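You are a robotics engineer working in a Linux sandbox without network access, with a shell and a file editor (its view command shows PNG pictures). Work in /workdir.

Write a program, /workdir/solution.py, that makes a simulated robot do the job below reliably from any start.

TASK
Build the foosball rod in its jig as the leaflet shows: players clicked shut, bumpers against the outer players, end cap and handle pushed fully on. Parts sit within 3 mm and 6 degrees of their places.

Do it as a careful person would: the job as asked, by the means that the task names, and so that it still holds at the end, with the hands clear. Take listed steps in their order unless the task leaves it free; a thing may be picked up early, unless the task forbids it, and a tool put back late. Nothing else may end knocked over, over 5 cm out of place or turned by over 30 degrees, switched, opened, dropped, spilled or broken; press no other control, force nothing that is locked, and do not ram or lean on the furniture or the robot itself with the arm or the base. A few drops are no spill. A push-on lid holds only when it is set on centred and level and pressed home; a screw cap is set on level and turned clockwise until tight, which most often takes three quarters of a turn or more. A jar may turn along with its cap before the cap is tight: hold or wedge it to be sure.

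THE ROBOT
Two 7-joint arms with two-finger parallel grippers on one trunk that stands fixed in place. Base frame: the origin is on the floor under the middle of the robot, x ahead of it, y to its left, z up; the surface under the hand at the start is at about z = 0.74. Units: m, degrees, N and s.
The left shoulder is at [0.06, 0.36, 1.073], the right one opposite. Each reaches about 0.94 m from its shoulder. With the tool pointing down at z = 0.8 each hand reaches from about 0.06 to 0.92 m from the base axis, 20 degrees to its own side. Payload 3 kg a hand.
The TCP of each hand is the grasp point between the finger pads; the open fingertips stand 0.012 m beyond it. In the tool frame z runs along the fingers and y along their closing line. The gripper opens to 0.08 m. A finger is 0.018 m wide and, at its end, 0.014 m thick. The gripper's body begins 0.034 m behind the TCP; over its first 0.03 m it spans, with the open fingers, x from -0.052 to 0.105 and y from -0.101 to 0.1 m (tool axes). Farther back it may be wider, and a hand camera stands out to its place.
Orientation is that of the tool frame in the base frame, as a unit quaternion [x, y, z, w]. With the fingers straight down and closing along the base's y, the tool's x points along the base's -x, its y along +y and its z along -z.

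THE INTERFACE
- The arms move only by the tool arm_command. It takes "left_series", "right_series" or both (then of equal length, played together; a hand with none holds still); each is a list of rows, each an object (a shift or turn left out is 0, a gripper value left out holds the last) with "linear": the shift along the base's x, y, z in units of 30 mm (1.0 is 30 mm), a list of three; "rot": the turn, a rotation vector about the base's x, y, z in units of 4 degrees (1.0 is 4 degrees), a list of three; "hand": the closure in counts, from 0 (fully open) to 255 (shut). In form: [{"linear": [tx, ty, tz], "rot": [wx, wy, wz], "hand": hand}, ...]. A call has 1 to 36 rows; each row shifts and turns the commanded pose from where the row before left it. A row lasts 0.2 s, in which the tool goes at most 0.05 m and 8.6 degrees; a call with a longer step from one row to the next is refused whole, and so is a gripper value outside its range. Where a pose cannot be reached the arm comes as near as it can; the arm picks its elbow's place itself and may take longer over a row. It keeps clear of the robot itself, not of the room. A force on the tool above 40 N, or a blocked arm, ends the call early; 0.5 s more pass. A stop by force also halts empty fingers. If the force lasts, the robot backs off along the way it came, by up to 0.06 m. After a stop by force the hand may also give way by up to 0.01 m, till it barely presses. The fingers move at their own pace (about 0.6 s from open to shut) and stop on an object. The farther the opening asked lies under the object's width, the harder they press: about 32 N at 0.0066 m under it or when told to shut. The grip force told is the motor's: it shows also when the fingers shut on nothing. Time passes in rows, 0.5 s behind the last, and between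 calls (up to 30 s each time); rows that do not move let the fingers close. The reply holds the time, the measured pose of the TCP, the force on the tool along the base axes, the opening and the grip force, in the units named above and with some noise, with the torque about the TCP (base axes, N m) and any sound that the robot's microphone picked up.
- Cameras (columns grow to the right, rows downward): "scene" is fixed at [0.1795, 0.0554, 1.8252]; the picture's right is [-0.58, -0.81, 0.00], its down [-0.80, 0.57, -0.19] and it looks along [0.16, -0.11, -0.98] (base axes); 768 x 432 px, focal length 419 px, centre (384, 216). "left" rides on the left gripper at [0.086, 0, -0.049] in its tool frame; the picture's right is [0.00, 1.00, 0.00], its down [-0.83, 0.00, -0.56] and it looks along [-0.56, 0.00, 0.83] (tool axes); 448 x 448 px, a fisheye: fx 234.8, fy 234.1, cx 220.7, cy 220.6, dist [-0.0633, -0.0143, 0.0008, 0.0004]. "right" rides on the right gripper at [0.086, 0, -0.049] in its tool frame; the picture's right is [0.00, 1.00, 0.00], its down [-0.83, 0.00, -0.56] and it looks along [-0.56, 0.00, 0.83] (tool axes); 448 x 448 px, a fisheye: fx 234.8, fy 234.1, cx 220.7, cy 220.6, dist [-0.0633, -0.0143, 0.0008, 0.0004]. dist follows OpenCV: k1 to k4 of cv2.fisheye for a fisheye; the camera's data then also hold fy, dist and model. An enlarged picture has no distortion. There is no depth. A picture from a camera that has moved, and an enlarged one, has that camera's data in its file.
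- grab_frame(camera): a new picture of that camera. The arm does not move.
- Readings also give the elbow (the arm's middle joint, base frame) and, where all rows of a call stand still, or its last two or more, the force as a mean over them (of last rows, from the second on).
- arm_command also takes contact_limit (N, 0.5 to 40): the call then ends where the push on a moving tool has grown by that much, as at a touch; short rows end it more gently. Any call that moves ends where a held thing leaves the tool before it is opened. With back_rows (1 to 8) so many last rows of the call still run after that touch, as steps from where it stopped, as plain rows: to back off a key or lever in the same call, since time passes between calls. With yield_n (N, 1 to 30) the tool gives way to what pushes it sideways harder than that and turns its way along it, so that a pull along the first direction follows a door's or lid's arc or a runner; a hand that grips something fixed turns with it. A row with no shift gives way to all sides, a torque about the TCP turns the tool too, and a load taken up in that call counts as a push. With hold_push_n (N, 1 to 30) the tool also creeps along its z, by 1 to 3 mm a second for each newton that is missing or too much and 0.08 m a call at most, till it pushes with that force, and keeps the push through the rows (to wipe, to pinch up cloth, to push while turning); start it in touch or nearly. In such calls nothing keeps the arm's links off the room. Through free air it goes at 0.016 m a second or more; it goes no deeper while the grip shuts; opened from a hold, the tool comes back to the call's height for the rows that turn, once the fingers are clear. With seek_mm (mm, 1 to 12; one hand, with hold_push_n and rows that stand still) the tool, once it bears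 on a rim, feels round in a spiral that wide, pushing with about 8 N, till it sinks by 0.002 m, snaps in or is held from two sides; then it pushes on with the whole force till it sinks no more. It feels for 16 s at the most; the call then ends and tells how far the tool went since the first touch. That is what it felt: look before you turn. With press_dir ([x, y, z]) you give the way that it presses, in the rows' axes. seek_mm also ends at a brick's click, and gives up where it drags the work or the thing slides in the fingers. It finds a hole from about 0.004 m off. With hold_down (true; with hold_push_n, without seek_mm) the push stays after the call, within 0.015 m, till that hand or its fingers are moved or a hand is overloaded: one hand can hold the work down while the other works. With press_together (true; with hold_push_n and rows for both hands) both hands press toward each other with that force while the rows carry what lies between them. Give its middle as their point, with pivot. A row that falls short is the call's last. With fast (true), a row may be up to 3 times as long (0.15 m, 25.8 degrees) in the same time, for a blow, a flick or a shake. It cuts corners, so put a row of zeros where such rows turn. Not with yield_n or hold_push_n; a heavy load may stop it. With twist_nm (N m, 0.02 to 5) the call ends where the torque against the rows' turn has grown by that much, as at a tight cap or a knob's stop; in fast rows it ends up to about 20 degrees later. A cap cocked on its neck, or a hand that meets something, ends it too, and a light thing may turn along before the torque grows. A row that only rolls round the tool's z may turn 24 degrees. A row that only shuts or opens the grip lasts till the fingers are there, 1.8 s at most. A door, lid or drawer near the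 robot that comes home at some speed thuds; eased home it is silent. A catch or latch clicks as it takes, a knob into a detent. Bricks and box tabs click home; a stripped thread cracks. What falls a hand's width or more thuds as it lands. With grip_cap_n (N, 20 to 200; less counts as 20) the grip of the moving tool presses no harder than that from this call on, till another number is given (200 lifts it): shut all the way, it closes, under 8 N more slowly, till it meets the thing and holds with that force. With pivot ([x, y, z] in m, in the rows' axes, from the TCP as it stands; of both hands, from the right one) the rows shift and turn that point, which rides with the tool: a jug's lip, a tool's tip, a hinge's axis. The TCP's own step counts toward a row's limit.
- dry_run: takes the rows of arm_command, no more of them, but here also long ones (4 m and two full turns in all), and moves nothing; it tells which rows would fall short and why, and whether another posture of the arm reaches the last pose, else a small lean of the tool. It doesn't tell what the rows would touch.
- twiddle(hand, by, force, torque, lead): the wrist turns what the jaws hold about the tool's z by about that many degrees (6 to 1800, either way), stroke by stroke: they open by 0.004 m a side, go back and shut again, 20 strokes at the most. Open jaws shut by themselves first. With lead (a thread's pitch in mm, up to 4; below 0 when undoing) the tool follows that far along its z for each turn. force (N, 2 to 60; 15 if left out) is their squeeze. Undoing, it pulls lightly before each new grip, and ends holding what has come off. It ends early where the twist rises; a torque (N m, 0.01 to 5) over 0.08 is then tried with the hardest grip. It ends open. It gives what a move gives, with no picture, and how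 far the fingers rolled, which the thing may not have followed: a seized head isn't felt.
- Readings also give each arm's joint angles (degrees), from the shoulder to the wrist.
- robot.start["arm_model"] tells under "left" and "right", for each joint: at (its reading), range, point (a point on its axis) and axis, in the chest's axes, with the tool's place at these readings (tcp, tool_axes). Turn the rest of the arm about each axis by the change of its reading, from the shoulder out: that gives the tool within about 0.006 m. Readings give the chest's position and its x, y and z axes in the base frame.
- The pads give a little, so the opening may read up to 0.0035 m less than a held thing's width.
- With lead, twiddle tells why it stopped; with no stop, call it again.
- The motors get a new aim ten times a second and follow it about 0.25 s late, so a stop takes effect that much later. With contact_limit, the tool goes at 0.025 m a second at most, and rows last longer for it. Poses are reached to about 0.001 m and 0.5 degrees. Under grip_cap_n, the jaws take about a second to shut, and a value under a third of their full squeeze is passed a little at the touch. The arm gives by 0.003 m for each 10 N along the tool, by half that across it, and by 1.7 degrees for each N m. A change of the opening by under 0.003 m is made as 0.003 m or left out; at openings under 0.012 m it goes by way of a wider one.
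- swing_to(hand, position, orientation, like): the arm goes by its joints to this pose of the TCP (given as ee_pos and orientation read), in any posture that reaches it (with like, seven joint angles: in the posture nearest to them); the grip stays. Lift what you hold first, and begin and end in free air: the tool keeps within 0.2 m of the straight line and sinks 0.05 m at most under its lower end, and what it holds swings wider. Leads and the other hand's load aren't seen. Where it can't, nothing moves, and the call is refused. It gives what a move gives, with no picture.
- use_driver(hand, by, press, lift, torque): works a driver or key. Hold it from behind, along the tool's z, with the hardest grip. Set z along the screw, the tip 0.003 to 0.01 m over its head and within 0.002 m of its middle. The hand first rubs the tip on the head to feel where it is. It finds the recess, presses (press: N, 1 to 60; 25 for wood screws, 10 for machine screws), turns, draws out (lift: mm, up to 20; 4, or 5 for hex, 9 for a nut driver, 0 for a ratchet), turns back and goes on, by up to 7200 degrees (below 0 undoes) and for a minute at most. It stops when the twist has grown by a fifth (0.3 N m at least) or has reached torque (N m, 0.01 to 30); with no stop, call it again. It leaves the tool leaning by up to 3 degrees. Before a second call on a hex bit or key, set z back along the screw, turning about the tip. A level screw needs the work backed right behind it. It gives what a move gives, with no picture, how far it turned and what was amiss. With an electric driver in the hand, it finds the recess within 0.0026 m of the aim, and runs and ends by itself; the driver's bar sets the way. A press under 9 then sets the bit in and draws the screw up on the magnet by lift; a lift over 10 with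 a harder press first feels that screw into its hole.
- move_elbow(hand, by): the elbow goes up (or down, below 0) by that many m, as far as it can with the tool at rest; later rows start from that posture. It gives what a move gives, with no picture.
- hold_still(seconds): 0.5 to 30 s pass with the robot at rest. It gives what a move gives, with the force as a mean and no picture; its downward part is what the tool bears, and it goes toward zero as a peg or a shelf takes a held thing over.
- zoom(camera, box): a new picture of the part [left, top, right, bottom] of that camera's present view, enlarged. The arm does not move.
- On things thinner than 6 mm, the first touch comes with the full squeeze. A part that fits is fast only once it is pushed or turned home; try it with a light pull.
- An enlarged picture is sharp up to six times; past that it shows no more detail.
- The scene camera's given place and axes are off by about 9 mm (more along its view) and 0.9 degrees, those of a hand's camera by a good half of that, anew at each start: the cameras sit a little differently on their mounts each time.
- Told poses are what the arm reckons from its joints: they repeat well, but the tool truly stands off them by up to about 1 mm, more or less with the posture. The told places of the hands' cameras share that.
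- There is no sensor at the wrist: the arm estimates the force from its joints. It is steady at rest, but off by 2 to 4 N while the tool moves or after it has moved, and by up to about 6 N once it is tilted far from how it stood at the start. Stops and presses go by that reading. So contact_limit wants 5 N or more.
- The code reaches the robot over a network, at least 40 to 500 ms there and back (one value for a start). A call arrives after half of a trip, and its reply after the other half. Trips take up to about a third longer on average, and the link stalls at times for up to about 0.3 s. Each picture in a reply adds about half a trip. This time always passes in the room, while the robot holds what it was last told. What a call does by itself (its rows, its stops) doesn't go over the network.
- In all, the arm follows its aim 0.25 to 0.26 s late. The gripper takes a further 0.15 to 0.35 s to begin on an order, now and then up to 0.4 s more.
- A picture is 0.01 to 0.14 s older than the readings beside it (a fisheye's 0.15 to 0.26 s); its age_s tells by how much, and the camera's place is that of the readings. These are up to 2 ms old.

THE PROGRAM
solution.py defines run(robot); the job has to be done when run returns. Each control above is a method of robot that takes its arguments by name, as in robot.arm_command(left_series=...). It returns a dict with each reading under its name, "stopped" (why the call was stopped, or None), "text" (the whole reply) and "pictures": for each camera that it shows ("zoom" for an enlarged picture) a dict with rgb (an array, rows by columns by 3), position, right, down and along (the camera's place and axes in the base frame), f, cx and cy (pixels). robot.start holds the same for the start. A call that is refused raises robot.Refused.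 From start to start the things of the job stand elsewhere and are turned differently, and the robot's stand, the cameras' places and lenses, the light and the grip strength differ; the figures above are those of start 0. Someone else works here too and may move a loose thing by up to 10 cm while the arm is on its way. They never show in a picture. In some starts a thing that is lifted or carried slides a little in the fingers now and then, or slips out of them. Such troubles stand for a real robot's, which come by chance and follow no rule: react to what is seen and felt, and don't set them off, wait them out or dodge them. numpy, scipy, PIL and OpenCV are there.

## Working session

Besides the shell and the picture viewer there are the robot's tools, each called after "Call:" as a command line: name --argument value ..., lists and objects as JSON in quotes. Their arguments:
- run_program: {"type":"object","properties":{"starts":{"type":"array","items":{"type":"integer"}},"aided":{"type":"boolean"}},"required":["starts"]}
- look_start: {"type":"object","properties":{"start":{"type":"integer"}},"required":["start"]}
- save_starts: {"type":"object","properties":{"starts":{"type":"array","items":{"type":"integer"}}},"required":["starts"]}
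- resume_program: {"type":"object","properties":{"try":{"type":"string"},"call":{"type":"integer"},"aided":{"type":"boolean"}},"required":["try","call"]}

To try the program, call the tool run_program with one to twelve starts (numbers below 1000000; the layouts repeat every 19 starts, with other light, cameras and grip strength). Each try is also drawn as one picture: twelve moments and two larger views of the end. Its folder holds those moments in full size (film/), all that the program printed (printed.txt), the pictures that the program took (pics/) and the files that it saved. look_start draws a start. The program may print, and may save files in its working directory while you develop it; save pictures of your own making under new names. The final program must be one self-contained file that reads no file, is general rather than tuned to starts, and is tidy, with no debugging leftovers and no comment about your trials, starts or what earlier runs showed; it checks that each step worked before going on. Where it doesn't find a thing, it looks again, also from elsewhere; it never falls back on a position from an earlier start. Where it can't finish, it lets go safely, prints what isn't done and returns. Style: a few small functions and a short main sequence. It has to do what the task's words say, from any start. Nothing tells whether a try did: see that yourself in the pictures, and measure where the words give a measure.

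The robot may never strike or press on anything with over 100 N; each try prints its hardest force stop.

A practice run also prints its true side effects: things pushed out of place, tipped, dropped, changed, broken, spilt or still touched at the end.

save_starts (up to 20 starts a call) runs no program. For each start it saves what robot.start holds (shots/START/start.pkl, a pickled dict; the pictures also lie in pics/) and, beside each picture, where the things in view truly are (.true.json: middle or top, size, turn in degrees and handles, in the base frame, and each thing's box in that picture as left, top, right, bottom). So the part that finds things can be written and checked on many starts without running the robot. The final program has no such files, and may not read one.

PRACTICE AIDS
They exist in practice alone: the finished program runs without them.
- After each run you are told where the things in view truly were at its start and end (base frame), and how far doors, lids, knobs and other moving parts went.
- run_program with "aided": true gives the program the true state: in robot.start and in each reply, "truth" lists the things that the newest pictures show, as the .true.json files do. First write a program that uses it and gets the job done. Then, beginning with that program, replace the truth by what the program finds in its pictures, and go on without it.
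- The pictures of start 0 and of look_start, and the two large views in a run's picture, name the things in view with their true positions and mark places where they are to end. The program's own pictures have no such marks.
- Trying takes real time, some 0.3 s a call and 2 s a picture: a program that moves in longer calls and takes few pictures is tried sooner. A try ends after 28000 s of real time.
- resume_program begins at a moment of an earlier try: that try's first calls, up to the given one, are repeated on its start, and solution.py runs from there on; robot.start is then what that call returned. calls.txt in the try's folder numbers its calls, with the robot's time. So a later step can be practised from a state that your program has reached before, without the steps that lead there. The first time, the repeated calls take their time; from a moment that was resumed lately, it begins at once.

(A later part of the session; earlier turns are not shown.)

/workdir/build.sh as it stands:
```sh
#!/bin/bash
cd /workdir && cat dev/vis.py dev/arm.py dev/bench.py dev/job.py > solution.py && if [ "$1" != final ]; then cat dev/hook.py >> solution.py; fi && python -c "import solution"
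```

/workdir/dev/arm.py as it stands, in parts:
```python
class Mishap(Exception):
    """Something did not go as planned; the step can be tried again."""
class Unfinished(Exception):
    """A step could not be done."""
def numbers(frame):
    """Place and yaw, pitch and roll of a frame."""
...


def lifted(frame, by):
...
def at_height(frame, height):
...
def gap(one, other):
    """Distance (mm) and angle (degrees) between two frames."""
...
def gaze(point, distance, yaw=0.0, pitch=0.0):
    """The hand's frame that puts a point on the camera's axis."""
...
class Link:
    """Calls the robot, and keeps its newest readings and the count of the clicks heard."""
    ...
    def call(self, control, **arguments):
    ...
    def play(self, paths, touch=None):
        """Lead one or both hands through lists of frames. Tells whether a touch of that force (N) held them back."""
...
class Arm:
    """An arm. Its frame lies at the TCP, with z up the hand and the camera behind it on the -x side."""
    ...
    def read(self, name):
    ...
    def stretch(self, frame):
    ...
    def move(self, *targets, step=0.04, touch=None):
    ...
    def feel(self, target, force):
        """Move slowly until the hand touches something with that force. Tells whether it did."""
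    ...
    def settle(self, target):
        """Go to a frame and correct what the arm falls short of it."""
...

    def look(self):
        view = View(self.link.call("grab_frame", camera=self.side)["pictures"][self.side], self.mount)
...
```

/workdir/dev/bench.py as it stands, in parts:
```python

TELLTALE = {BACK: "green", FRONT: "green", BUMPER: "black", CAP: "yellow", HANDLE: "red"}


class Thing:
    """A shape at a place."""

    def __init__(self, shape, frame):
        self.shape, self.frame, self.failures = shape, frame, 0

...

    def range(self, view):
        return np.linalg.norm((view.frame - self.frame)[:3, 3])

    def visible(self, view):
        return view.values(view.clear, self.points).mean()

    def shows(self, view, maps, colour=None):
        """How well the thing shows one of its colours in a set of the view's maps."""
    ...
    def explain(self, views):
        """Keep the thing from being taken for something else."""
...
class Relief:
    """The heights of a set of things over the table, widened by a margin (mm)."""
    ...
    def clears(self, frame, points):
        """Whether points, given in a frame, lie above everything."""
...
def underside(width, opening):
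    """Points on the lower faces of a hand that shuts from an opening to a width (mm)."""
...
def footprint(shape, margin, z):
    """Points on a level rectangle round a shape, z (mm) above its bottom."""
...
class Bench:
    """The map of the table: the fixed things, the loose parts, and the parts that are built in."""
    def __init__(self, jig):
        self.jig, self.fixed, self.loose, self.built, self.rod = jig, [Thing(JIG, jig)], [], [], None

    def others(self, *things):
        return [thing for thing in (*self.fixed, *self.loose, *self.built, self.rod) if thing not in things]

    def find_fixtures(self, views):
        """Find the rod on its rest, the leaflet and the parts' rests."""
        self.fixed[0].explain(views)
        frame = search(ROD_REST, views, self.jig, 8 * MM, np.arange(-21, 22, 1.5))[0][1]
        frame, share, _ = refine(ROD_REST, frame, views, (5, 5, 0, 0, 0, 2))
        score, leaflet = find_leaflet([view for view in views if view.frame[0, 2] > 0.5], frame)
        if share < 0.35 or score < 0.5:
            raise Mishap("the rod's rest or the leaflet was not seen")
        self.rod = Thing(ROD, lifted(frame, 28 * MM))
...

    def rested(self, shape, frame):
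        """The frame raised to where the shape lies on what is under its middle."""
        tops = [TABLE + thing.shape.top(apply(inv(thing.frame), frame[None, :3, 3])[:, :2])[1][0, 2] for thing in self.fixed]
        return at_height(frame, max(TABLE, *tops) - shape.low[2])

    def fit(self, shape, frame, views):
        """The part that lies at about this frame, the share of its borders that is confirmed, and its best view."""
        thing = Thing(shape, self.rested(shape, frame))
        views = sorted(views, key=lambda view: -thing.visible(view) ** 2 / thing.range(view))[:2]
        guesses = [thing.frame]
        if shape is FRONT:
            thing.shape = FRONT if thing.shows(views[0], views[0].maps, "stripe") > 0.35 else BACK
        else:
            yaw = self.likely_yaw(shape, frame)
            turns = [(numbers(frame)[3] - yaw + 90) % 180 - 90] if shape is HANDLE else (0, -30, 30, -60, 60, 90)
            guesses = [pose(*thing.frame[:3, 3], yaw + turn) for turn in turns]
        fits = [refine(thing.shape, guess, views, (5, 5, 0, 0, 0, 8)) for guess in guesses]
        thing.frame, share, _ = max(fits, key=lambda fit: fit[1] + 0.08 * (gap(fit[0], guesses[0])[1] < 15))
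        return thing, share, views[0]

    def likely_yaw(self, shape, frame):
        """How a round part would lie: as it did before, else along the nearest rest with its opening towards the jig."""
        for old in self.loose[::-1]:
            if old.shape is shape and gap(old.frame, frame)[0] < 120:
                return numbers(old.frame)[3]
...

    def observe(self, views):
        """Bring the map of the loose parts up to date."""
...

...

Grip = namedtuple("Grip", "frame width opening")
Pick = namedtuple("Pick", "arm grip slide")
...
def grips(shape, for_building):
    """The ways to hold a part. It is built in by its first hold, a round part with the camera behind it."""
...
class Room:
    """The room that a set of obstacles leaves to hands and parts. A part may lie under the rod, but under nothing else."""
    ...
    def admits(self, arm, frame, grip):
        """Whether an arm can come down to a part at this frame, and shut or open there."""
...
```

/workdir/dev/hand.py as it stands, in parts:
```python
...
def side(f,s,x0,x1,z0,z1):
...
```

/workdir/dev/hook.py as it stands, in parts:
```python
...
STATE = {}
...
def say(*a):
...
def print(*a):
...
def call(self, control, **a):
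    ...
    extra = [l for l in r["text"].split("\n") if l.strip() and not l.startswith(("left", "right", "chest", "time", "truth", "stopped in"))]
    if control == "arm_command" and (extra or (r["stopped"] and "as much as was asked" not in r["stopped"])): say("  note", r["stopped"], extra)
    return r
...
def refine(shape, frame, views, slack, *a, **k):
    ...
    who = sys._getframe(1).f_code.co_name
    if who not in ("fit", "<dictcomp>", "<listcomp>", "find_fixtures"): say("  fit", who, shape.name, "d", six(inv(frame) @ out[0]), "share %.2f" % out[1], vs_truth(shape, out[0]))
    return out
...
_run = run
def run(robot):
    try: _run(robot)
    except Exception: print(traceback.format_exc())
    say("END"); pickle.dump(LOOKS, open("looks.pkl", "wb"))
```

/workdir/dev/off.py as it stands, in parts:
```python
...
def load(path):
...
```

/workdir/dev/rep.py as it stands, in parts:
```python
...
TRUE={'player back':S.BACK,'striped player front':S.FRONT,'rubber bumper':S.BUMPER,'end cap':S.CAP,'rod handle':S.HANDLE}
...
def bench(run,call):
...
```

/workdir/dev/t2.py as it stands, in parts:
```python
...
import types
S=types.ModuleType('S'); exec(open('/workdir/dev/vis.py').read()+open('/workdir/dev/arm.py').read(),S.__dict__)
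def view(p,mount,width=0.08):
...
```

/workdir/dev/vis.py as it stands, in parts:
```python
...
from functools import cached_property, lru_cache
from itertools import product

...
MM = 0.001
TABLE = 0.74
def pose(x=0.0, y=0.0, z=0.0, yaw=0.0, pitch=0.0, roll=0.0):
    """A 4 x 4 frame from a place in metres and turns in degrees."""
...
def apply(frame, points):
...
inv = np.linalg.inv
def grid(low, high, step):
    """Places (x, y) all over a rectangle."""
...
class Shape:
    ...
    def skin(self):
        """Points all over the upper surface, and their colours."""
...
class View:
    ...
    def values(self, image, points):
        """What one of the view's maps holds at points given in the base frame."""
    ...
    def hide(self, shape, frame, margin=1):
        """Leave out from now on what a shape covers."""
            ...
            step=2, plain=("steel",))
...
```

View /workdir/pics/m.png

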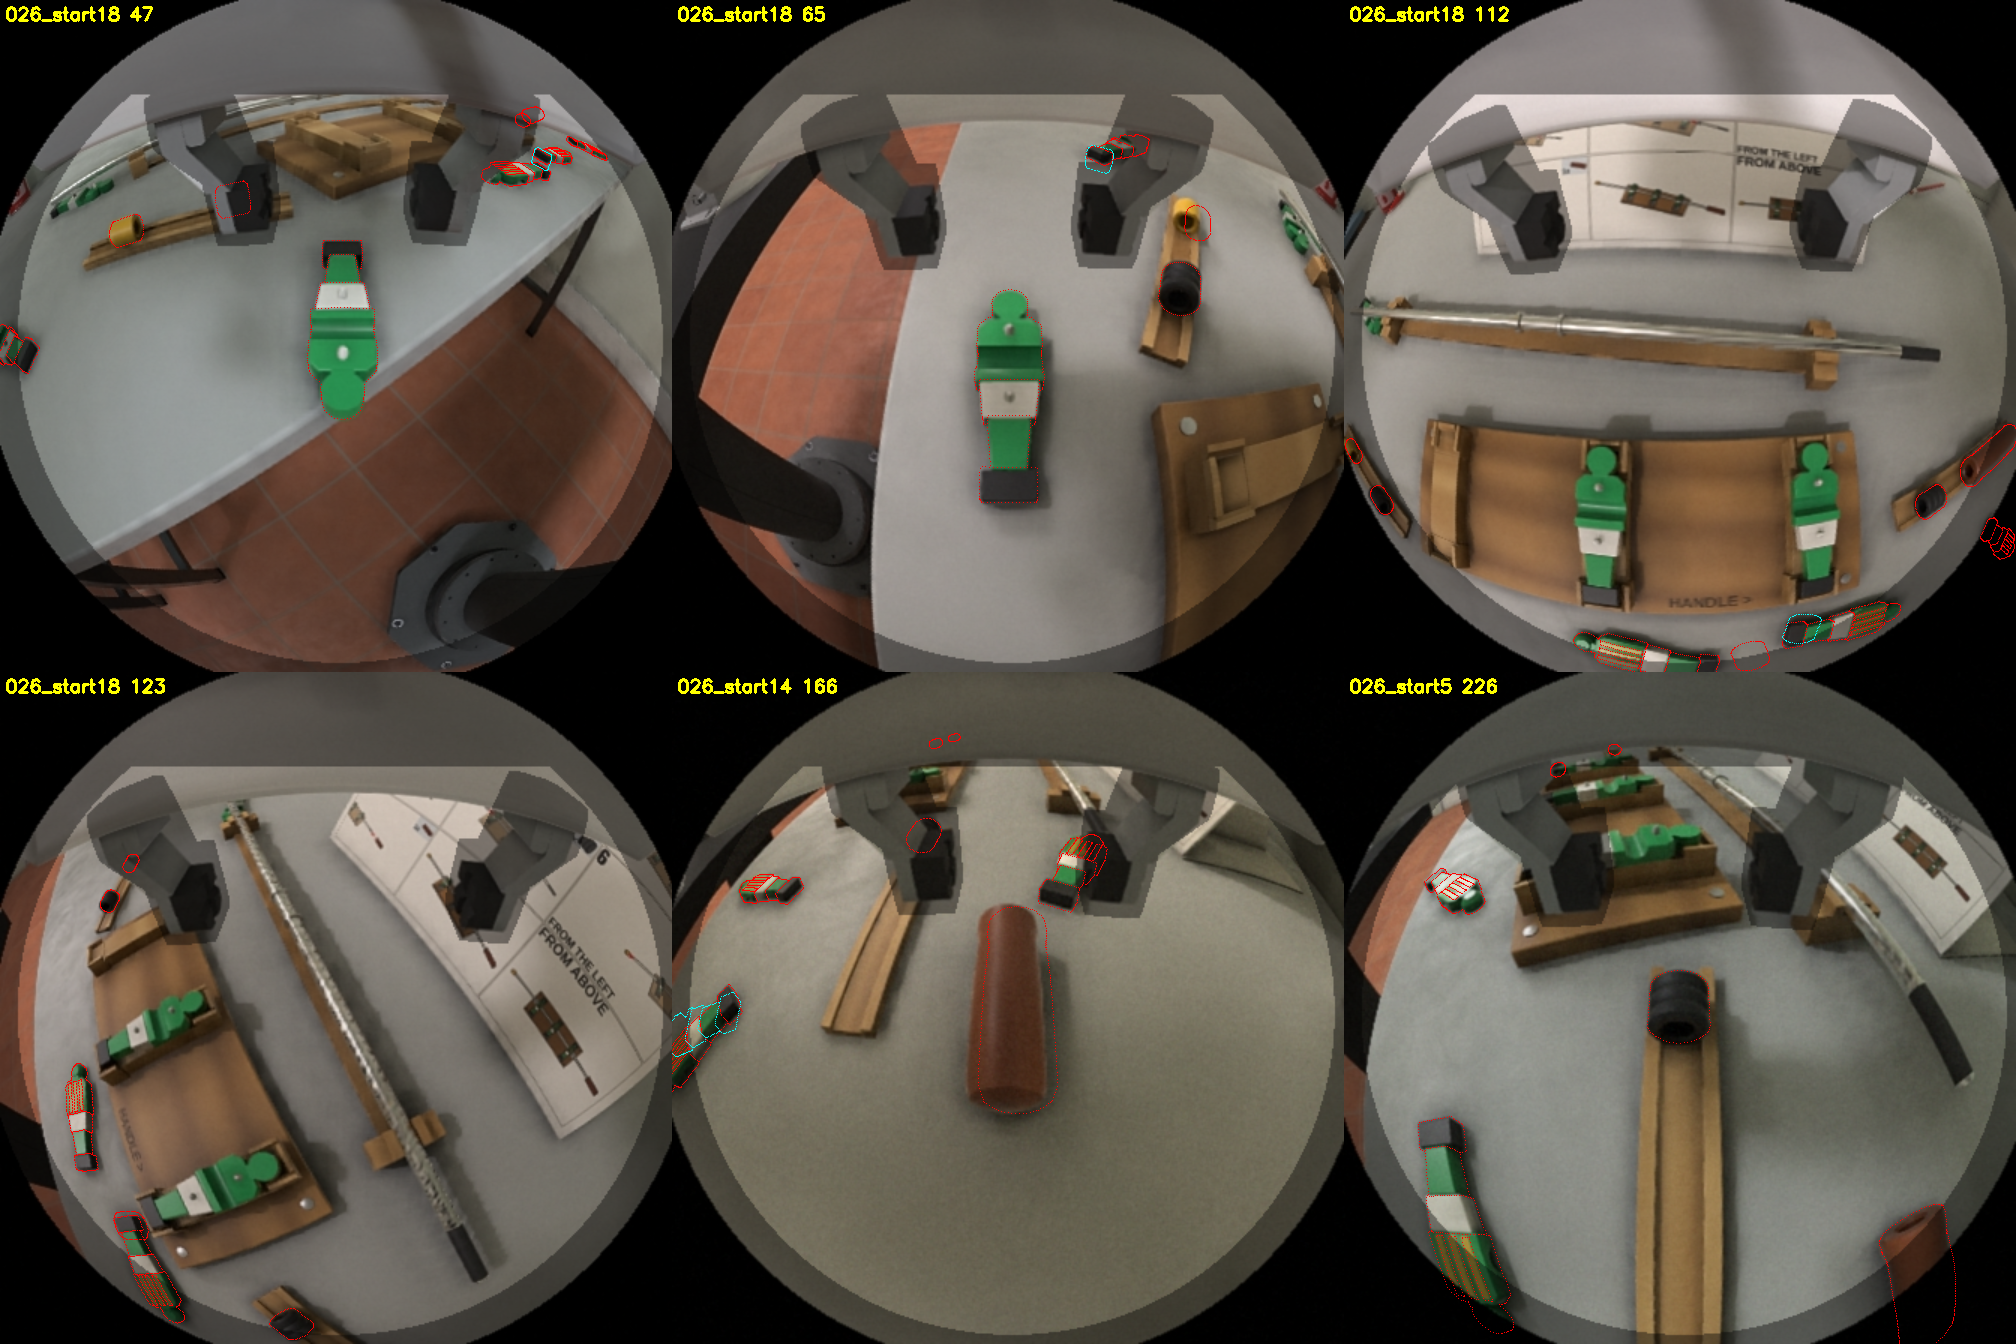

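```bash
cd /workdir && cp dev/job.py dev/old/job_026.py && cp dev/bench.py dev/old/bench_026.py && python - <<'E'
s=open('dev/bench.py').read()
s=s.replace('''TELLTALE = {BACK: "green", FRONT: "green", BUMPER: "black", CAP: "yellow", HANDLE: "red"}
''','''TELLTALE = {BACK: "green", FRONT: "green", BUMPER: "black", CAP: "yellow", HANDLE: "red"}
COUNTS = {BACK: 3, FRONT: 3, BUMPER: 2, CAP: 1, HANDLE: 1}
KINDS = ((FRONT, 9, range(0, 360, 10), 0.33), (HANDLE, 19, range(0, 180, 10), 0.5),  # shape, height, yaws, least share
         (CAP, 14, range(0, 180, 15), 0.5), (BUMPER, 16, range(0, 180, 15), 0.55))
''')
s=s.replace("self.shape, self.frame, self.failures = shape, frame, 0","self.shape, self.frame = shape, frame")
s=s.replace('''    def range(self, view):
        return np.linalg.norm((view.frame - self.frame)[:3, 3])

    def visible(self, view):
        return view.values(view.clear, self.points).mean()
''','''    def covers(self, other):
        """Whether the other thing lies partly in this one's place."""
        return (self.shape.top(apply(inv(self.frame), other.points[::5])[:, :2])[0] != "").mean() > 0.15

    def range(self, view):
        """How far off the thing seems in a view, its slant counted in."""
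        line = (view.frame - self.frame)[:3, 3]
        return line @ line / line[2]

    def visible(self, view):
        return view.values(view.clear, self.points).mean()

    def plain_in(self, view):
        return self.range(view) < 0.4 and self.visible(view) > 0.75
''')
s=s.replace('''        self.jig, self.fixed, self.loose, self.built, self.rod = jig, [Thing(JIG, jig)], [], [], None
''','''        self.jig, self.fixed, self.loose, self.built, self.rod = jig, [Thing(JIG, jig)], [], [], None
        self.lost_at = pose(0.17) @ jig  # where a missing part is looked for first

    def parts(self, shape):
        return [thing for thing in self.loose if thing.shape is shape]

    def missing(self):
        return [shape for shape, count in COUNTS.items() if sum(thing.shape is shape for thing in self.loose + self.built) < count]

    def lose(self, thing):
        self.loose.remove(thing)
        self.lost_at = thing.frame
''')
old=s[s.index("    def rested(self"):s.index("    def likely_yaw")]
new='''    def rested(self, shape, frame):
        """The frame, level and at the height where the shape lies on what is under most of it."""
        frame = pose(*frame[:2, 3], 0, numbers(frame)[3])
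        points, tops = apply(frame, shape.skin[0][::7]), TABLE
        for thing in self.fixed + [thing for thing in self.built if thing.shape is BACK]:
            if gap(thing.frame, frame)[0] < 320:
                tops = np.maximum(tops, thing.frame[2, 3] + thing.shape.top(apply(inv(thing.frame), points)[:, :2])[1][:, 2])
        return at_height(frame, np.median(tops) - shape.low[2])

    def fit(self, thing, views):
        """The part that lies about where the thing is, the share of its borders that is confirmed, and its best view."""
        views = sorted(views, key=lambda view: -thing.visible(view) ** 2 / thing.range(view))[:2]
        shape, guesses = thing.shape, [thing.frame]
        if shape is FRONT:
            shape = FRONT if thing.shows(views[0], views[0].maps, "stripe") > 0.35 else BACK
        else:
            yaw = self.likely_yaw(shape, thing.frame)
            turns = [(numbers(thing.frame)[3] - yaw + 90) % 180 - 90] if shape is HANDLE else (0, -30, 30, -60, 60, 90)
            guesses = [pose(*thing.frame[:3, 3], yaw + turn) for turn in turns]
        fits = [refine(shape, guess, views, (5, 5, 0, 0, 0, 8)) for guess in guesses]
        frame, share, _ = max(fits, key=lambda fit: fit[1] + 0.08 * (gap(fit[0], guesses[0])[1] < 15))
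        return Thing(shape, frame), share, views[0]

'''
s=s.replace(old,new)
old=s[s.index("    def observe(self"):s.index("Grip = namedtuple")]
new='''    def detect(self, views, known, shape, height, yaws, least):
        """The parts of a kind that the views show, each with its best view."""
        frames = [thing.frame for thing in known] + [frame for _, frame in search(shape, views, self.jig, height * MM, yaws)]
        guesses = [Thing(shape, self.rested(shape, frame)) for frame in frames]
        fits = [self.fit(guess, views) for guess in guesses
                if any(guess.range(view) < 0.7 and guess.shows(view, view.unexplained) > 0.2 for view in views)]
        for thing, share, view in sorted(fits, key=lambda fit: -fit[1]):
            on_table = (thing.frame - self.jig)[0, 3] > -0.19
            if share > least and on_table and thing.visible(view) > 0.4 and thing.shows(view, view.unexplained) > 0.28:
                thing.explain(views)
                yield thing, view

    def observe(self, views):
        """Bring the map of the loose parts up to date."""
        for thing in self.others(*self.loose):
            thing.explain(views)
        for kind in KINDS:
            known = [thing for thing in self.loose if TELLTALE[thing.shape] == TELLTALE[kind[0]]]
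            for thing, view in list(self.detect(views, known, *kind)):
                old = next((old for old in known if old.covers(thing)), None)
                if old is None:
                    self.loose.append(thing)
                    continue
                known.remove(old)
                if thing.plain_in(view):
                    old.shape, old.frame = thing.shape, thing.frame
            for thing in known:
                if any(thing.plain_in(view) and thing.shows(view, view.unexplained) < 0.2 for view in views):
                    self.lose(thing)
                else:
                    thing.explain(views)


'''
s=s.replace(old,new)
open('dev/bench.py','w').write(s)
E
cat > dev/job.py <<'E'


TRAVEL = TABLE + 85 * MM
AXIS = pose(z=FLOOR + HALF)
NESTS = [pose(0, k * PITCH, FLOOR) for k in (-1, 0, 1)]
SEATS = {BUMPER: 156 * MM, CAP: 336 * MM, HANDLE: 337 * MM}  # middles, from the middle of the rod
CALIBRATION = ((0.13, 0.2, -150, 15), (0.1, 0.24, -85, 0), (0.0, 0.22, -50, 10),  # y, distance, yaw, pitch
               (-0.02, 0.19, 0, -5), (0.07, 0.27, 0, 20), (0.14, 0.19, 35, 5))
SURVEY = (0.2, 0.25, 0.38, 0, -3), (0.02, 0.16, 0.34, 0, 17), (0.03, 0.45, 0.34, 0, 17)  # x, y, distance, yaw, pitch
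SEARCH = [(x, y, 0.27, yaw, 5) for yaw in (0, -60) for y in (0.4, 0.25, 0.52, 0.05) for x in (-0.08, 0.13)]
Plan = namedtuple("Plan", "thing pick spot")


def seat(shape, sign, short=0.0):
    """Where a round part sits on the left (1) or right (-1) half of the rod, in the jig's frame."""
    return AXIS @ pose(0, sign * (SEATS[shape] + short), 0, -90 * sign)


class Crew:
    """The two arms at the bench: how they get around, look, and handle loose parts."""

    def __init__(self, robot):
        self.link, self.bench = Link(robot), None
        self.arms = self.left, self.right = Arm(self.link, "left"), Arm(self.link, "right")
        self.jig = pose(0.42, 0, TABLE)
        self.setbacks = 0  # mishaps in the present step

    def other(self, arm):
        return self.right if arm is self.left else self.left

    def travel(self, arm, target):
        """Go over everything to a place above the target, keeping in front of the leaflet."""
        start, end = (at_height(frame, max(frame[2, 3], TRAVEL)) for frame in (arm.aim, target))
        bends = [pose(min(0, self.jig[0, 3] + 0.05 - frame[0, 3])) @ frame for frame in (start, end)]
        arm.move(start, *bends, end)

    def park(self, arm):
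        spot = pose(0.42, np.clip(self.jig[1, 3] + 0.52 * arm.sign, -0.62, 0.62), 0.98)
        if gap(arm.frame, spot)[0] > 10:
            self.travel(arm, spot)

    def view(self, arm, frame):
        self.park(self.other(arm))
        self.travel(arm, frame)
        if arm.read("gripper_width") < 0.07:
            arm.grip(0.08)
        return arm.look()

    def find_jig(self, arm):
        for y in np.roll((-0.05, 0.15, 0.05), self.setbacks):
            view = self.view(arm, gaze((0.52, y * arm.sign, TABLE), 0.38, 0, 5))
            frame = search(JIG, [view], pose(0.42, 0, TABLE), 18 * MM, range(-21, 22, 3), 5 * MM)[0][1]
            frame, share, _ = refine(JIG, frame, [view], (20, 20, 0, 0, 0, 3), reaches=(10, 6, 4, 2, 1.5))
            if share > 0.3:
                return frame
        raise Mishap("the jig was not seen")

    def calibrate(self, arm):
        """Find the jig and the camera's true place on the hand together, from views all round."""
        arm.mount = np.eye(4)
        self.jig = arm.jig = self.left.jig if arm is self.right else self.find_jig(arm)
        frames = [gaze(apply(self.jig, [-0.01, y * arm.sign, 0.025]), distance, yaw * arm.sign, pitch)
                  for y, distance, yaw, pitch in CALIBRATION]
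        views = [self.view(arm, frame) for frame in frames if arm.stretch(frame) < 0.785]
        for reaches in ((12, 9, 6, 4, 3), (3, 2, 1.2, 0.8)):
            arm.jig, share, mount = refine(JIG, arm.jig, views, (20, 20, 0, 0, 0, 3), (5, 5, 5, 0.6, 0.6, 0.6), reaches)
            arm.mount = arm.mount @ mount
            for view in views:
                view.frame = view.frame @ mount
        if share < 0.55 - 0.03 * self.setbacks:
            raise Mishap("the views of the jig disagree")
        self.jig = arm.jig

    def lookout(self, arm, x, y, distance, yaw, pitch):
        return gaze(apply(self.jig, [x, y * arm.sign, 0]), distance, yaw * arm.sign, pitch)

    def survey(self):
        aside = pose(0, 0.02 * (self.setbacks % 3), -0.02 * (self.setbacks % 2))
        views = [self.view(arm, aside @ self.lookout(arm, *place)) for arm in self.arms[::-1] for place in SURVEY]
        self.bench = Bench(self.jig)
        self.bench.find_fixtures(views)
        self.bench.observe(views)

    def parts(self, shape):
        """The loose parts of a kind. Looks all round while one is missing, and a little for missing parts of other kinds."""
        relief, views = Relief(self.bench.others(), 10), []
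        lookouts = [(arm, self.lookout(arm, *place)) for place in SEARCH for arm in self.arms]
        for arm, frame in sorted(lookouts, key=lambda lookout: gap(lookout[1], self.bench.lost_at)[0]):
            missing = self.bench.missing()
            if not missing or (shape not in missing and len(views) >= 3):
                break
            if arm.reaches(frame) and relief.clears(lifted(frame, -0.02), underside(0, 80)):
                views.append(self.view(arm, frame))
                self.bench.observe(views[-1:])
        if not self.bench.parts(shape):
            raise Unfinished(f"no {shape.name} is to be seen")
        return self.bench.parts(shape)

    def take(self, thing, pick):
        """Pick a part up, making sure on the way down that it still lies as planned."""
        (arm, grip, _), shape = pick, thing.shape
        self.park(self.other(arm))
        self.travel(arm, thing.frame @ grip.frame)
        arm.grip(grip.opening * MM)
        self.bench.observe([arm.look()])
        room = Room(self.bench.others(thing), 2)
        slide = room.slide(thing, arm, grip)
        if thing not in self.bench.loose or thing.shape is not shape or slide is None or not room.admits(arm, thing.frame, grip):
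            raise Mishap(f"the {shape.name} does not lie as expected")
        arm.move(at_height(thing.frame @ grip.frame, TRAVEL), lifted(thing.frame @ grip.frame, 25 * MM))
        view = arm.look()
        view.hide(ROD, self.bench.rod.frame)
        thing.frame, share, _ = refine(shape, thing.frame, [view], (3, 3, 0, 0, 0, 4))
        if share < 0.3 or thing.shows(view, view.maps) < 0.25:
            self.bench.lose(thing)
            raise Mishap(f"the {shape.name} is no longer under the hand")
        arm.grasp(thing.frame @ grip.frame, grip.width)
        self.bench.loose.remove(thing)
        arm.load, arm.held, thing.frame = thing, inv(grip.frame), pose(*slide) @ thing.frame
        free = lifted(thing.frame @ grip.frame, 2.5 * MM)
        arm.move(lifted(arm.aim, 2.5 * MM), free, step=6 * MM)
        arm.move(at_height(free, TRAVEL))

    def let_go(self, arm):
        """Open the fingers gently, and lift the hand."""
        if arm.load:
            arm.load.frame = arm.frame @ arm.held
        arm.load, width = None, arm.read("gripper_width")
        arm.grip(min(0.08, width + 5 * MM))
        arm.grip(min(0.08, width + 12 * MM))
        arm.move(at_height(arm.aim, max(arm.aim[2, 3], TRAVEL)))

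    def lay_down(self, arm, spot):
        target = spot @ inv(arm.held)
        self.travel(arm, target)
        arm.move(lifted(target, 22 * MM))
        arm.feel(lifted(target, -1 * MM), 6)
        self.bench.loose.append(arm.load)
        self.let_go(arm)
        self.bench.observe([arm.look()])

    def finished_build(self):
        """What will stand on the jig while the round parts are fetched."""
        return [Thing(ROD, self.jig @ AXIS), *(Thing(FRONT, self.jig @ nest @ pose(z=HALF)) for nest in NESTS),
                *(Thing(BUMPER, self.jig @ seat(BUMPER, sign)) for sign in (1, -1))]

    def in_lane(self, thing):
        """Whether a part stands up into the way of the rod, or of what is slid onto it."""
        x, _, z = apply(inv(self.jig), thing.points).T
        return ((abs(x) < 45 * MM) & (z > 29.5 * MM)).any()

    def free_spot(self, thing, pick, builders, margin):
        """A frame near a part where the picking arm can lay it down and one of the builders can take it for building."""
        future = [] if thing.shape is BACK else self.finished_build()
        room, apron = Room(self.bench.others(thing) + future, 6), footprint(thing.shape, margin, 1)
        places = apply(self.jig, np.insert(grid((-0.16, -0.56), (0.2, 0.57), 0.02), 2, -thing.shape.low[2], axis=1))
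        for place in sorted(places, key=lambda place: np.linalg.norm(place - thing.frame[:3, 3])):
            for builder, yaw in product(builders, (-90, -45, 0, 90) if thing.shape in (BACK, FRONT) else (-90,)):
                spot = pose(*place, yaw * builder.sign)
                if (room.all.clears(spot, apron) and apply(inv(self.jig) @ spot, apron)[:, 0].min() > -0.195
                        and room.admits(pick.arm, spot, pick.grip) and room.admits(builder, spot, grips(thing.shape, True)[0])
                        and not self.in_lane(Thing(thing.shape, spot))):
                    return spot
        return None

    def direct_plans(self, things, goal, builders):
        """Ways to take one of the parts so that it can be built in at the goal."""
        for thing in things:
            arms = sorted(builders, key=lambda arm: arm.stretch(thing.frame) + arm.stretch(goal))
            picks = Room(self.bench.others(thing), 4).picks(thing, arms, True)
            yield from islice((Plan(thing, pick, None) for pick in picks if pick.arm.reaches(goal @ pick.grip.frame)), 2)

    def relay_plans(self, things, builders):
        """Ways to move one of the parts to where a builder can get at it."""
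        for (leeway, margin), thing in product(((6, 22), (4, 12), (2, 5)), things):
            arms = sorted(self.arms, key=lambda arm: arm.stretch(thing.frame))
            for pick in islice(Room(self.bench.others(thing), leeway).picks(thing, arms, False), 6):
                if (spot := self.free_spot(thing, pick, builders, margin)) is not None:
                    yield Plan(thing, pick, spot)

    def follow(self, plans, skip):
        """Carry out one of the plans, the first after some skipped ones. Returns it, or None if there is none."""
        plan = next(islice(cycle(plans), skip, None), None)
        if plan:
            self.take(plan.thing, plan.pick)
            if plan.spot is not None:
                self.lay_down(plan.pick.arm, plan.spot)
        return plan

    def fetch(self, shape, goal, builders):
        """Pick up a part of a kind so that it can be built in at the goal. Returns the arm that holds it."""
        builders = [arm for arm in builders if arm.reaches(goal @ grips(shape, True)[0].frame)] or builders
        for skip in (self.setbacks // 2, 0, 0):
            things = sorted(self.parts(shape), key=lambda thing: gap(thing.frame, goal)[0])
            plan = self.follow(chain(self.direct_plans(things, goal, builders), self.relay_plans(things, builders)), skip)
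            if plan is None:
                for thing in things:
                    self.bench.lose(thing)
                break
            if plan.spot is None:
                return plan.pick.arm
        raise Mishap(f"there is no way to take a {shape.name}")

    def look_at_load(self, arm):
        """Take a picture, and measure in it how the part sits in the fingers."""
        view, shape = arm.look(), arm.load.shape
        fits = [refine(shape, arm.frame @ arm.held @ pose(x * MM), [view], (3, 1, 2, 1, 3, 1)) for x in (0, -6, 6)]
        frame, share, _ = max(fits, key=lambda fit: fit[1] + 0.05 * (fit is fits[0]))
        if share < 0.3:
            raise Mishap(f"the {shape.name} is not seen in the fingers")
        arm.held = inv(arm.frame) @ frame
        view.hide(shape, frame)
        return view

    def jig_in(self, arm, view):
        """The jig's frame as one picture shows it."""
        for thing in (*self.bench.built, self.bench.rod):
            view.hide(thing.shape, thing.frame)
        return refine(JIG, arm.jig, [view], (2, 2, 1, 0, 0, 0.3), reaches=(3, 2, 1.2, 0.8))[0]

    def recover(self):
        """Put what is held back where it came from, and lift both hands clear."""
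        for arm in self.arms:
            if arm.load and not arm.holds():
                self.bench.lost_at, arm.load = arm.frame, None
            if not arm.load:
                self.let_go(arm)
        for arm in self.arms:
            if arm.load and arm.load.shape is not ROD:
                self.park(self.other(arm))
                self.lay_down(arm, arm.load.frame)

    def attempt(self, what, step, *arguments):
        """Do a step, and do it again after a mishap. Tells whether it got done."""
        for self.setbacks in range(12):
            try:
                if self.setbacks:
                    self.recover()
                step(self, *arguments)
                return True
            except Mishap as mishap:
                print(f"{what}: {mishap}")
            except Unfinished as reason:
                print(f"{what}: {reason}")
                break
        return False

    def retire(self):
        self.recover()
        for arm in self.arms:
            self.park(arm)


def set_player(crew, shape, place):
    """Fetch a player half and set it down at a place on the jig. Returns the arm and the part."""
    arm = crew.fetch(shape, crew.jig @ place, crew.arms)
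    for _ in range(4):
        crew.travel(arm, arm.jig @ place @ inv(arm.held))
        arm.move(lifted(arm.jig @ place @ inv(arm.held), 17 * MM))
        target = crew.jig_in(arm, crew.look_at_load(arm)) @ place @ inv(arm.held)
        arm.settle(lifted(target, 8 * MM))
        arm.feel(lifted(target, -3 * MM), 7)
        if (arm.frame - target)[2, 3] < 2.5 * MM:
            crew.bench.loose.append(arm.load)
            crew.let_go(arm)
            return arm, crew.bench.loose[-1]
    raise Mishap(f"the {shape.name} does not go into its place")


def confirm(crew, arm, thing, place):
    """Look whether a player half sits at its place on the jig, and count it as built in."""
    arm.move(lifted(arm.jig @ place @ grips(thing.shape, True)[0].frame, 35 * MM))
    view = arm.look()
    frame, share, _ = refine(thing.shape, arm.jig @ place, [view], (2, 2, 2, 2, 2, 3))
    view.hide(thing.shape, frame)
    distance, angle = gap(frame, crew.jig_in(arm, view) @ place)
    if share < 0.3 or distance > 3 or angle > 4:
        raise Mishap(f"the {thing.shape.name} does not sit in its place")
    build_in(crew, thing, place)


def build_in(crew, thing, place):
    crew.bench.loose.remove(thing)
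    crew.bench.built.append(Thing(thing.shape, crew.jig @ place))


def lay_back(crew, nest):
    confirm(crew, *set_player(crew, BACK, nest), nest)


def click_front(crew, nest):
    """Set a front on a back, and press it with the shut fingers until it clicks."""
    place, clicks = nest @ pose(z=HALF), crew.link.clicks
    arm, thing = set_player(crew, FRONT, place)
    arm.grip(0)
    for x in (-3, 8, -12):
        top = arm.jig @ place @ pose(x * MM, 0, HALF + 12 * MM)
        arm.move(lifted(top, 10 * MM))
        arm.feel(lifted(top, -12 * MM), 30)
        arm.move(lifted(top, 20 * MM))
        if crew.link.clicks > clicks:
            return build_in(crew, thing, place)
    raise Mishap("the front has not clicked shut")


def clear_lane(crew):
    """Move aside the parts that the rod would hit or shut in once it lies in the jig."""
    def builders(thing):
        return crew.arms if thing.shape is FRONT else [crew.left if (thing.frame - crew.jig)[1, 3] > 0 else crew.right]

    def in_the_way(thing):
        room = Room(crew.bench.others(thing, crew.bench.rod) + crew.finished_build(), 5)
        return crew.in_lane(thing) or all(pick.slide.any() for pick in room.picks(thing, builders(thing), True))

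    for shape in (HANDLE, CAP, BUMPER, FRONT):
        for _ in range(COUNTS[shape] + 1):
            plans = (plan for thing in filter(in_the_way, crew.parts(shape)) for plan in crew.relay_plans([thing], builders(thing)))
            if not crew.follow(plans, crew.setbacks // 2):
                break
    if any(map(crew.in_lane, crew.bench.loose)):
        raise Mishap("a part still lies in the rod's way")


def rod_hold(crew, arm):
    """The hand's frame, in the rod's, for carrying the rod from where it lies to the jig."""
    room = Room(crew.bench.others(crew.bench.rod), 6)
    for lean, along in product((0, 10, 18), (280, 260, 300, 320, 185, 168)):
        grip = Grip(pose(0, arm.sign * along * MM, 0, pitch=-lean) @ pose(z=3.5 * MM, yaw=-90 * arm.sign), 12, 34)
        if all(room.admits(arm, frame, grip) for frame in (crew.bench.rod.frame, arm.jig @ AXIS)):
            return grip.frame
    raise Mishap("there is no room for a hand at the rod")


def carry_rod(crew, *frames, step=0.012, touch=None):
    """Lead the rod through frames with both hands."""
    frames = [crew.bench.rod.frame, *frames]
    way = [frame for start, end in zip(frames, frames[1:]) for frame in crew.left.steps(start, end, step)]
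    touched = crew.link.play({arm: [frame @ inv(arm.held) for frame in way] for arm in crew.arms}, touch)
    crew.bench.rod.frame = lifted(frames[-1], np.mean([(arm.frame @ arm.held - frames[-1])[2, 3] for arm in crew.arms]))
    return touched


def grip_rod(crew):
    rod = crew.bench.rod
    holds = {arm: rod_hold(crew, arm) for arm in crew.arms}
    for arm, hold in holds.items():
        crew.travel(arm, rod.frame @ hold)
        arm.grip(0.034)
        arm.move(lifted(rod.frame @ hold, 40 * MM))
    views = [arm.look() for arm in crew.arms]
    rod.frame, share, _ = refine(ROD, rod.frame, views, (3, 8, 0, 0, 0, 0.5), reaches=(8, 5, 3, 2, 1.2, 0.8))
    if share < 0.3:
        raise Mishap("the rod does not lie as expected")
    for arm, hold in holds.items():
        arm.grasp(rod.frame @ hold, 12)
    for arm, hold in holds.items():
        arm.load, arm.held = rod, inv(hold)


def lay_rod(crew):
    if not crew.left.load:
        grip_rod(crew)
    rod, bed = crew.bench.rod, crew.jig @ AXIS
    carry_rod(crew, *(at_height(frame, TABLE + 66 * MM) for frame in (rod.frame, bed)))
    for shift in (0, 1.5, -1.5, 3, -3):
        carry_rod(crew, lifted(bed, 14 * MM))
        misses = []
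        for arm in crew.arms:
            view = arm.look()
            seen = refine(ROD, arm.frame @ arm.held, [view], (1, 4, 0, 0, 0, 0.2))[0]
            misses.append((inv(crew.jig_in(arm, view)) @ seen @ inv(arm.held))[:2, 3] - inv(arm.held)[:2, 3])
        along = np.mean(misses, axis=0)[1] + shift * MM
        for arm, miss in zip(crew.arms, misses):
            arm.held = inv(arm.frame) @ rod.frame @ pose(miss[0], along)
        carry_rod(crew, lifted(bed, 9 * MM), step=3 * MM)
        carry_rod(crew, lifted(bed, -1 * MM), step=2 * MM, touch=8)
        if (rod.frame - bed)[2, 3] < 2 * MM:
            break
    else:
        raise Mishap("the rod does not sink into the backs")
    for arm in crew.arms:
        arm.load = None
    crew.link.grip(crew.arms, 0.028)
    crew.link.play({arm: arm.steps(arm.aim, at_height(arm.aim, TRAVEL), 0.02) for arm in crew.arms})
    rod.frame = bed


def hold_rod(crew, arm):
    """Hold the rod in the jig on the arm's own side."""
    hold = pose(0, arm.sign * 215 * MM, 3.5 * MM, -90 * arm.sign)
    crew.travel(arm, arm.jig @ AXIS @ hold)
    arm.grip(0.034)
    arm.move(lifted(arm.jig @ AXIS @ hold, 25 * MM))
    arm.grasp(refine(ROD, arm.jig @ AXIS, [arm.look()], (2, 2, 0, 0, 0, 0.2))[0] @ hold, 12)


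def thread(crew, arm, shape):
    """Bring the part in the arm's hand onto the rod's end. Returns the hand's frame that puts the part at its seat."""
    jig, way = arm.jig, (TIP + shape.high[0] - SEATS[shape]) / MM

    def hand(depth, x=0.0, z=0.0):
        return jig @ pose(x * MM, 0, z * MM) @ seat(shape, arm.sign, (way - depth) * MM) @ inv(arm.held)

    crew.travel(arm, hand(-25))
    hold_rod(crew, crew.other(arm))
    for x, z in ((0, 0), (0, 1.5), (0, -1.5), (1.5, 0), (-1.5, 0), (0, 3), (0, -3)):
        arm.settle(hand(-25))
        jig = refine(ROD, jig @ AXIS, [crew.look_at_load(arm)], (2, 2, 0, 0, 0, 0.2))[0] @ inv(AXIS)
        arm.settle(hand(-5, x, z))
        arm.feel(hand(12, x, z), 10)
        if (inv(hand(0)) @ arm.frame)[0, 3] > 7 * MM:
            return hand(way, x, z)
    arm.move(hand(-25), step=0.01)
    raise Mishap(f"the {shape.name} does not go onto the rod")


def threaded(crew, shape, arm):
    """The part of this kind that the map has on the arm's half of the rod, or None."""
    return next((thing for thing in crew.bench.built if thing.shape is shape and (thing.frame - crew.jig)[1, 3] * arm.sign > 0), None)


def still_on(crew, arm, thing):
    """Look for a part along the arm's half of the rod, and bring the map up to date. Tells whether it is there."""
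    view, shape = crew.view(arm, crew.lookout(arm, 0.02, 0.27, 0.27, 0, 5)), thing.shape
    places = [Thing(shape, arm.jig @ seat(shape, arm.sign, short)) for short in np.arange(0, TIP + shape.high[0] - SEATS[shape], 2 * MM)]
    best = max(places, key=lambda place: place.shows(view, view.maps))
    if best.shows(view, view.maps) > (0.75 if shape is BUMPER else 0.5):
        thing.frame = best.frame
        return True
    crew.bench.built.remove(thing)
    crew.bench.lost_at = thing.frame
    return False


def slide_on(crew, shape, arm):
    """Slide a round part onto the arm's end of the rod while the other hand holds the rod, unless it is on already."""
    thing, goal = threaded(crew, shape, arm), crew.jig @ seat(shape, arm.sign)
    if thing and (not crew.setbacks or still_on(crew, arm, thing)):
        return
    crew.fetch(shape, goal, [arm])
    crew.bench.built.append(thing := Thing(shape, goal))
    home = thread(crew, arm, shape)
    for _ in range(4):
        arm.move(home @ pose(1 * MM), step=4 * MM, touch=10)
        if (inv(home) @ arm.frame)[0, 3] > -2.5 * MM:
            break
    thing.frame = arm.frame @ arm.held
    crew.let_go(arm)
    crew.let_go(crew.other(arm))


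def press_home(crew, shapes, opening, force):
    """Push a part from each end towards the middle with the sides of the fingers, and feel that both stop at their seats."""
    homes = {}
    for arm, shape in zip(crew.arms, shapes):
        homes[arm] = home = arm.jig @ seat(shape, arm.sign) @ pose(shape.low[0] - 9 * MM, 0, 3.5 * MM)
        short = abs((threaded(crew, shape, arm).frame - crew.jig)[1, 3]) - SEATS[shape]
        start = home @ pose(-short - 15 * MM)
        crew.travel(arm, start)
        arm.grip(opening)
        arm.settle(lifted(start, 22 * MM))
        if arm.move(start, step=4 * MM, touch=8):
            raise Mishap(f"the fingers met something behind the {shape.name}")
        arm.move(home @ pose(-4 * MM), step=3 * MM, touch=8)
    ways = {arm: np.linspace((inv(home) @ arm.aim)[0, 3], 0.38 * force * MM, 14) for arm, home in homes.items()}
    crew.link.play({arm: [home @ pose(x) for x in ways[arm]] for arm, home in homes.items()}, force + 4)
    depths = {arm: (inv(home) @ arm.frame)[0, 3] for arm, home in homes.items()}
    crew.link.play({arm: [home @ pose(depths[arm] + x * MM) for x in (3, 0, -3, -8, -12)] for arm, home in homes.items()})
    crew.link.play({arm: [lifted(arm.aim, z * MM) for z in (5, 20, 42)] for arm in crew.arms})
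    if abs(np.mean(list(depths.values()))) > 1.6 * MM:
        raise Mishap("they do not stop at their seats")
    for arm, shape in zip(crew.arms, shapes):
        threaded(crew, shape, arm).frame = crew.jig @ seat(shape, arm.sign)


def fit_bumpers(crew):
    for arm in crew.arms:
        slide_on(crew, BUMPER, arm)
    press_home(crew, (BUMPER, BUMPER), 0.018, 12)


def fit_ends(crew):
    slide_on(crew, CAP, crew.left)
    slide_on(crew, HANDLE, crew.right)
    press_home(crew, (CAP, HANDLE), 0, 31)
    if crew.link.clicks < 4 and crew.setbacks < 3:
        raise Mishap("the handle has not snapped on")


def run(robot):
    crew = Crew(robot)
    steps = [*(("finding the jig", Crew.calibrate, arm) for arm in crew.arms), ("finding the parts", Crew.survey),
             *(("player back", lay_back, nest) for nest in NESTS),
             ("making room for the rod", clear_lane), ("rod", lay_rod),
             *(("player front", click_front, nest) for nest in NESTS[::-1]),
             ("bumpers", fit_bumpers), ("end cap and handle", fit_ends), ("closing up the bumpers", fit_bumpers)]
    while steps and crew.attempt(*steps[0]):
        steps.pop(0)
    crew.attempt("clearing the hands", Crew.retire)
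    print("Not done: " + ", ".join(step[0] for step in steps) if steps else "The foosball rod is built.")
E
python - <<'E'
s=open('/workdir/dev/arm.py').read()
s=s.replace('''    def look(self):''','''    def grasp(self, target, width):
        """Come down to a frame and shut the fingers on something of that width (mm)."""
        self.settle(lifted(target, 18 * MM))
        if self.move(target, step=4 * MM, touch=8):
            raise Mishap("the fingers met something on their way down")
        self.grip(0)
        if abs(self.read("gripper_width") / MM - width + 1) > 3.5:
            raise Mishap("the fingers did not shut on the part")

    def look(self):''')
open('/workdir/dev/arm.py','w').write(s)
s=open('/workdir/dev/vis.py').read()
s=s.replace("from itertools import product","from itertools import chain, cycle, islice, product")
open('/workdir/dev/vis.py','w').write(s)
s=open('/workdir/dev/hook.py').read()
s=s.replace('''def run(robot):
    try: _run(robot)
    except Exception: print(traceback.format_exc())
''','''def tally():
    c = STATE["crew"]
    if "truth" not in c.link.robot.start: return
    T = c.link.call("grab_frame", camera="scene")["truth"]
    J = np.round(c.jig[:3, 3], 2)
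    rows = sorted((round((t["centre"][1] - J[1]) * 1000), t["name"].split()[-1], round((t["centre"][0] - J[0]) * 1000), round((t["centre"][2] - 0.74) * 1000))
                  for t in T if t["name"] in TRUE.values())
    want = {"back": ((-130, 0, 130), -12, 38), "front": ((-130, 0, 130), -12, 47), "rod": ((0,), 0, 41), "bumper": ((-156, 156), 0, 40.5), "cap": ((336,), 0, 40.5), "handle": ((-337,), 0, 41)}
    errs = [np.linalg.norm([min(abs(y - w) for w in want[n][0]), x - want[n][1], z - want[n][2]]) for y, n, x, z in rows]
    say("RESULT", len(rows), "worst %.1f" % max(errs), "clicks", c.link.clicks, rows)
_press = press_home
def press_home(crew, shapes, *a):
    say("press_home", shapes[0].name); _press(crew, shapes, *a)
def run(robot):
    try: _run(robot); tally()
    except Exception: print(traceback.format_exc())
''')
s=s.replace('''if who not in ("fit", "<dictcomp>", "<listcomp>", "find_fixtures")''','''if who == "<listcomp>": who = sys._getframe(2).f_code.co_name
    if who not in ("fit", "<dictcomp>", "find_fixtures")''')
s=s.replace('''if control == "arm_command" and (extra or (r["stopped"] and "as much as was asked" not in r["stopped"])): say("  note", r["stopped"], extra)''','''if control == "arm_command" and (extra or (r["stopped"] and "as much as was asked" not in r["stopped"])): say("  note", extra, r["stopped"])''')
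open('/workdir/dev/hook.py','w').write(s)
E
./build.sh && python dev/rep.py 026_start18 47 65 112 123 026_start14 166 026_start5 226 && cat dev/plan.py
```

```text
026_start18 47 new [] gone []
026_start18 65 new [] gone []
026_start18 112 new [] gone []
026_start18 123 new [] gone [('bumper', np.float64(0.36), np.float32(1.0), np.float32(0.21))]
026_start14 166 new [] gone []
026_start5 226 new [] gone []
import sys,time,types,pickle; sys.path.insert(0,'/workdir/dev'); sys.path.insert(0,'/workdir')
from data import *
S=types.ModuleType('S'); exec(''.join(open(f'/workdir/dev/{n}.py').read() for n in ('vis','arm','bench','job')),S.__dict__)
NAMES={'player back':S.BACK,'striped player front':S.FRONT,'rubber bumper':S.BUMPER,'end cap':S.CAP,'rod handle':S.HANDLE}
class R: pass
import os
def layout(s):
    f=f'/tmp/lay{s}.pkl'
    if not os.path.exists(f):
        d=survey(s); exec('',{})
        pickle.dump((d['truth'],d['right'][0]),open(f,'wb'))
    return pickle.load(open(f,'rb'))
def make(s):
    truth,jig=layout(s); T={t['name']:t for t in truth}
    if s==22: jig=S.pose(*pickle.load(open('/workdir/dev/jigs.pkl','rb'))[3][:2,3],0.74) if 0 else jig
    jig=S.pose(round(jig[0,3],2),round(jig[1,3],2),0.74)
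    r=R(); r.start=pickle.load(open(f'/workdir/shots/{s%19}/start.pkl','rb'))
    c=S.Crew(r); c.jig=c.left.jig=c.right.jig=jig; B=c.bench=S.Bench(jig)
    L=T['rod rest']; Rr=S.pose(*L['centre'][:2],0.74,L['yaw']+90); B.fixed+=[S.Thing(S.ROD_REST,Rr)]; B.rod=S.Thing(S.ROD,Rr@S.pose(z=0.028))
    L=T['leaflet']; B.fixed.append(S.Thing(S.LEAFLET,S.pose(*L['centre'][:2],0.74,L['yaw']+90)@S.pose(-0.0965)))
    for n,sh in zip(('short parts rest','long parts rest'),S.RESTS): B.fixed.append(S.Thing(sh,S.pose(*T[n]['centre'][:2],0.74,T[n]['yaw'])))
    for t in truth:
        if t['name'] in NAMES:
            sh=NAMES[t['name']]
            if sh in (S.BACK,S.FRONT): F=S.pose(*t['centre'][:2],0.74,t['yaw']+90)@S.pose(0.012)
            else:
                near=min(B.fixed[3:],key=lambda f:np.linalg.norm(f.frame[:2,3]-t['centre'][:2]))
                F=S.pose(*t['centre'],six(near.frame)[3])
                if F[:2,0]@(jig-F)[:2,3]<0: F=F@S.pose(yaw=180)
            B.loose.append(S.Thing(sh,F))
    return c
def sim(s,c=None):
    c=c or make(s); B=c.bench; log=[]; jig=c.jig
    def take(thing,pick):
        log.append('%s%s(%d%s%s%s)'%(thing.shape.name.split()[-1][:3],pick.arm.side[0].upper(),round(pick.grip.frame[0,3]*1000),'f'*int(pick.grip.frame[0,0]<0),'n'*(pick.grip.opening-pick.grip.width<12),' slide%d'%round(np.linalg.norm(pick.slide)*1000) if pick.slide.any() else ''))
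        B.loose.remove(thing); pick.arm.load=thing
    def lay(arm,spot):
        log.append('->%s'%six(S.inv(jig)@spot)[[0,1,3]].astype(int)); arm.load.frame=spot; B.loose.append(arm.load); arm.load=None
    c.take,c.lay_down=take,lay
    try:
        for n in S.NESTS: c.fetch(S.BACK,jig@n,c.arms); B.built.append(S.Thing(S.BACK,jig@n))
        log.append('|'); S.clear_lane(c)
        for a in c.arms: h=six(S.rod_hold(c,a)); log.append('rod%d/%d'%(h[1],round(abs(h[5]))))
        B.rod.frame=jig@S.AXIS
        for n in S.NESTS[::-1]: c.fetch(S.FRONT,jig@n@S.pose(z=S.HALF),c.arms); B.built.append(S.Thing(S.FRONT,jig@n@S.pose(z=S.HALF)))
        for sh,a in ((S.BUMPER,c.left),(S.BUMPER,c.right),(S.CAP,c.left),(S.HANDLE,c.right)):
            g=jig@S.seat(sh,a.sign); c.fetch(sh,g,[a]); B.built.append(S.Thing(sh,g))
    except S.Mishap as m: log.append('!!!!! '+str(m))
    return log
if __name__=='__main__':
  for s in range(19,38):
    t0=time.time(); log=sim(s); print(s%19,*log,'%.0fs'%(time.time()-t0))
```

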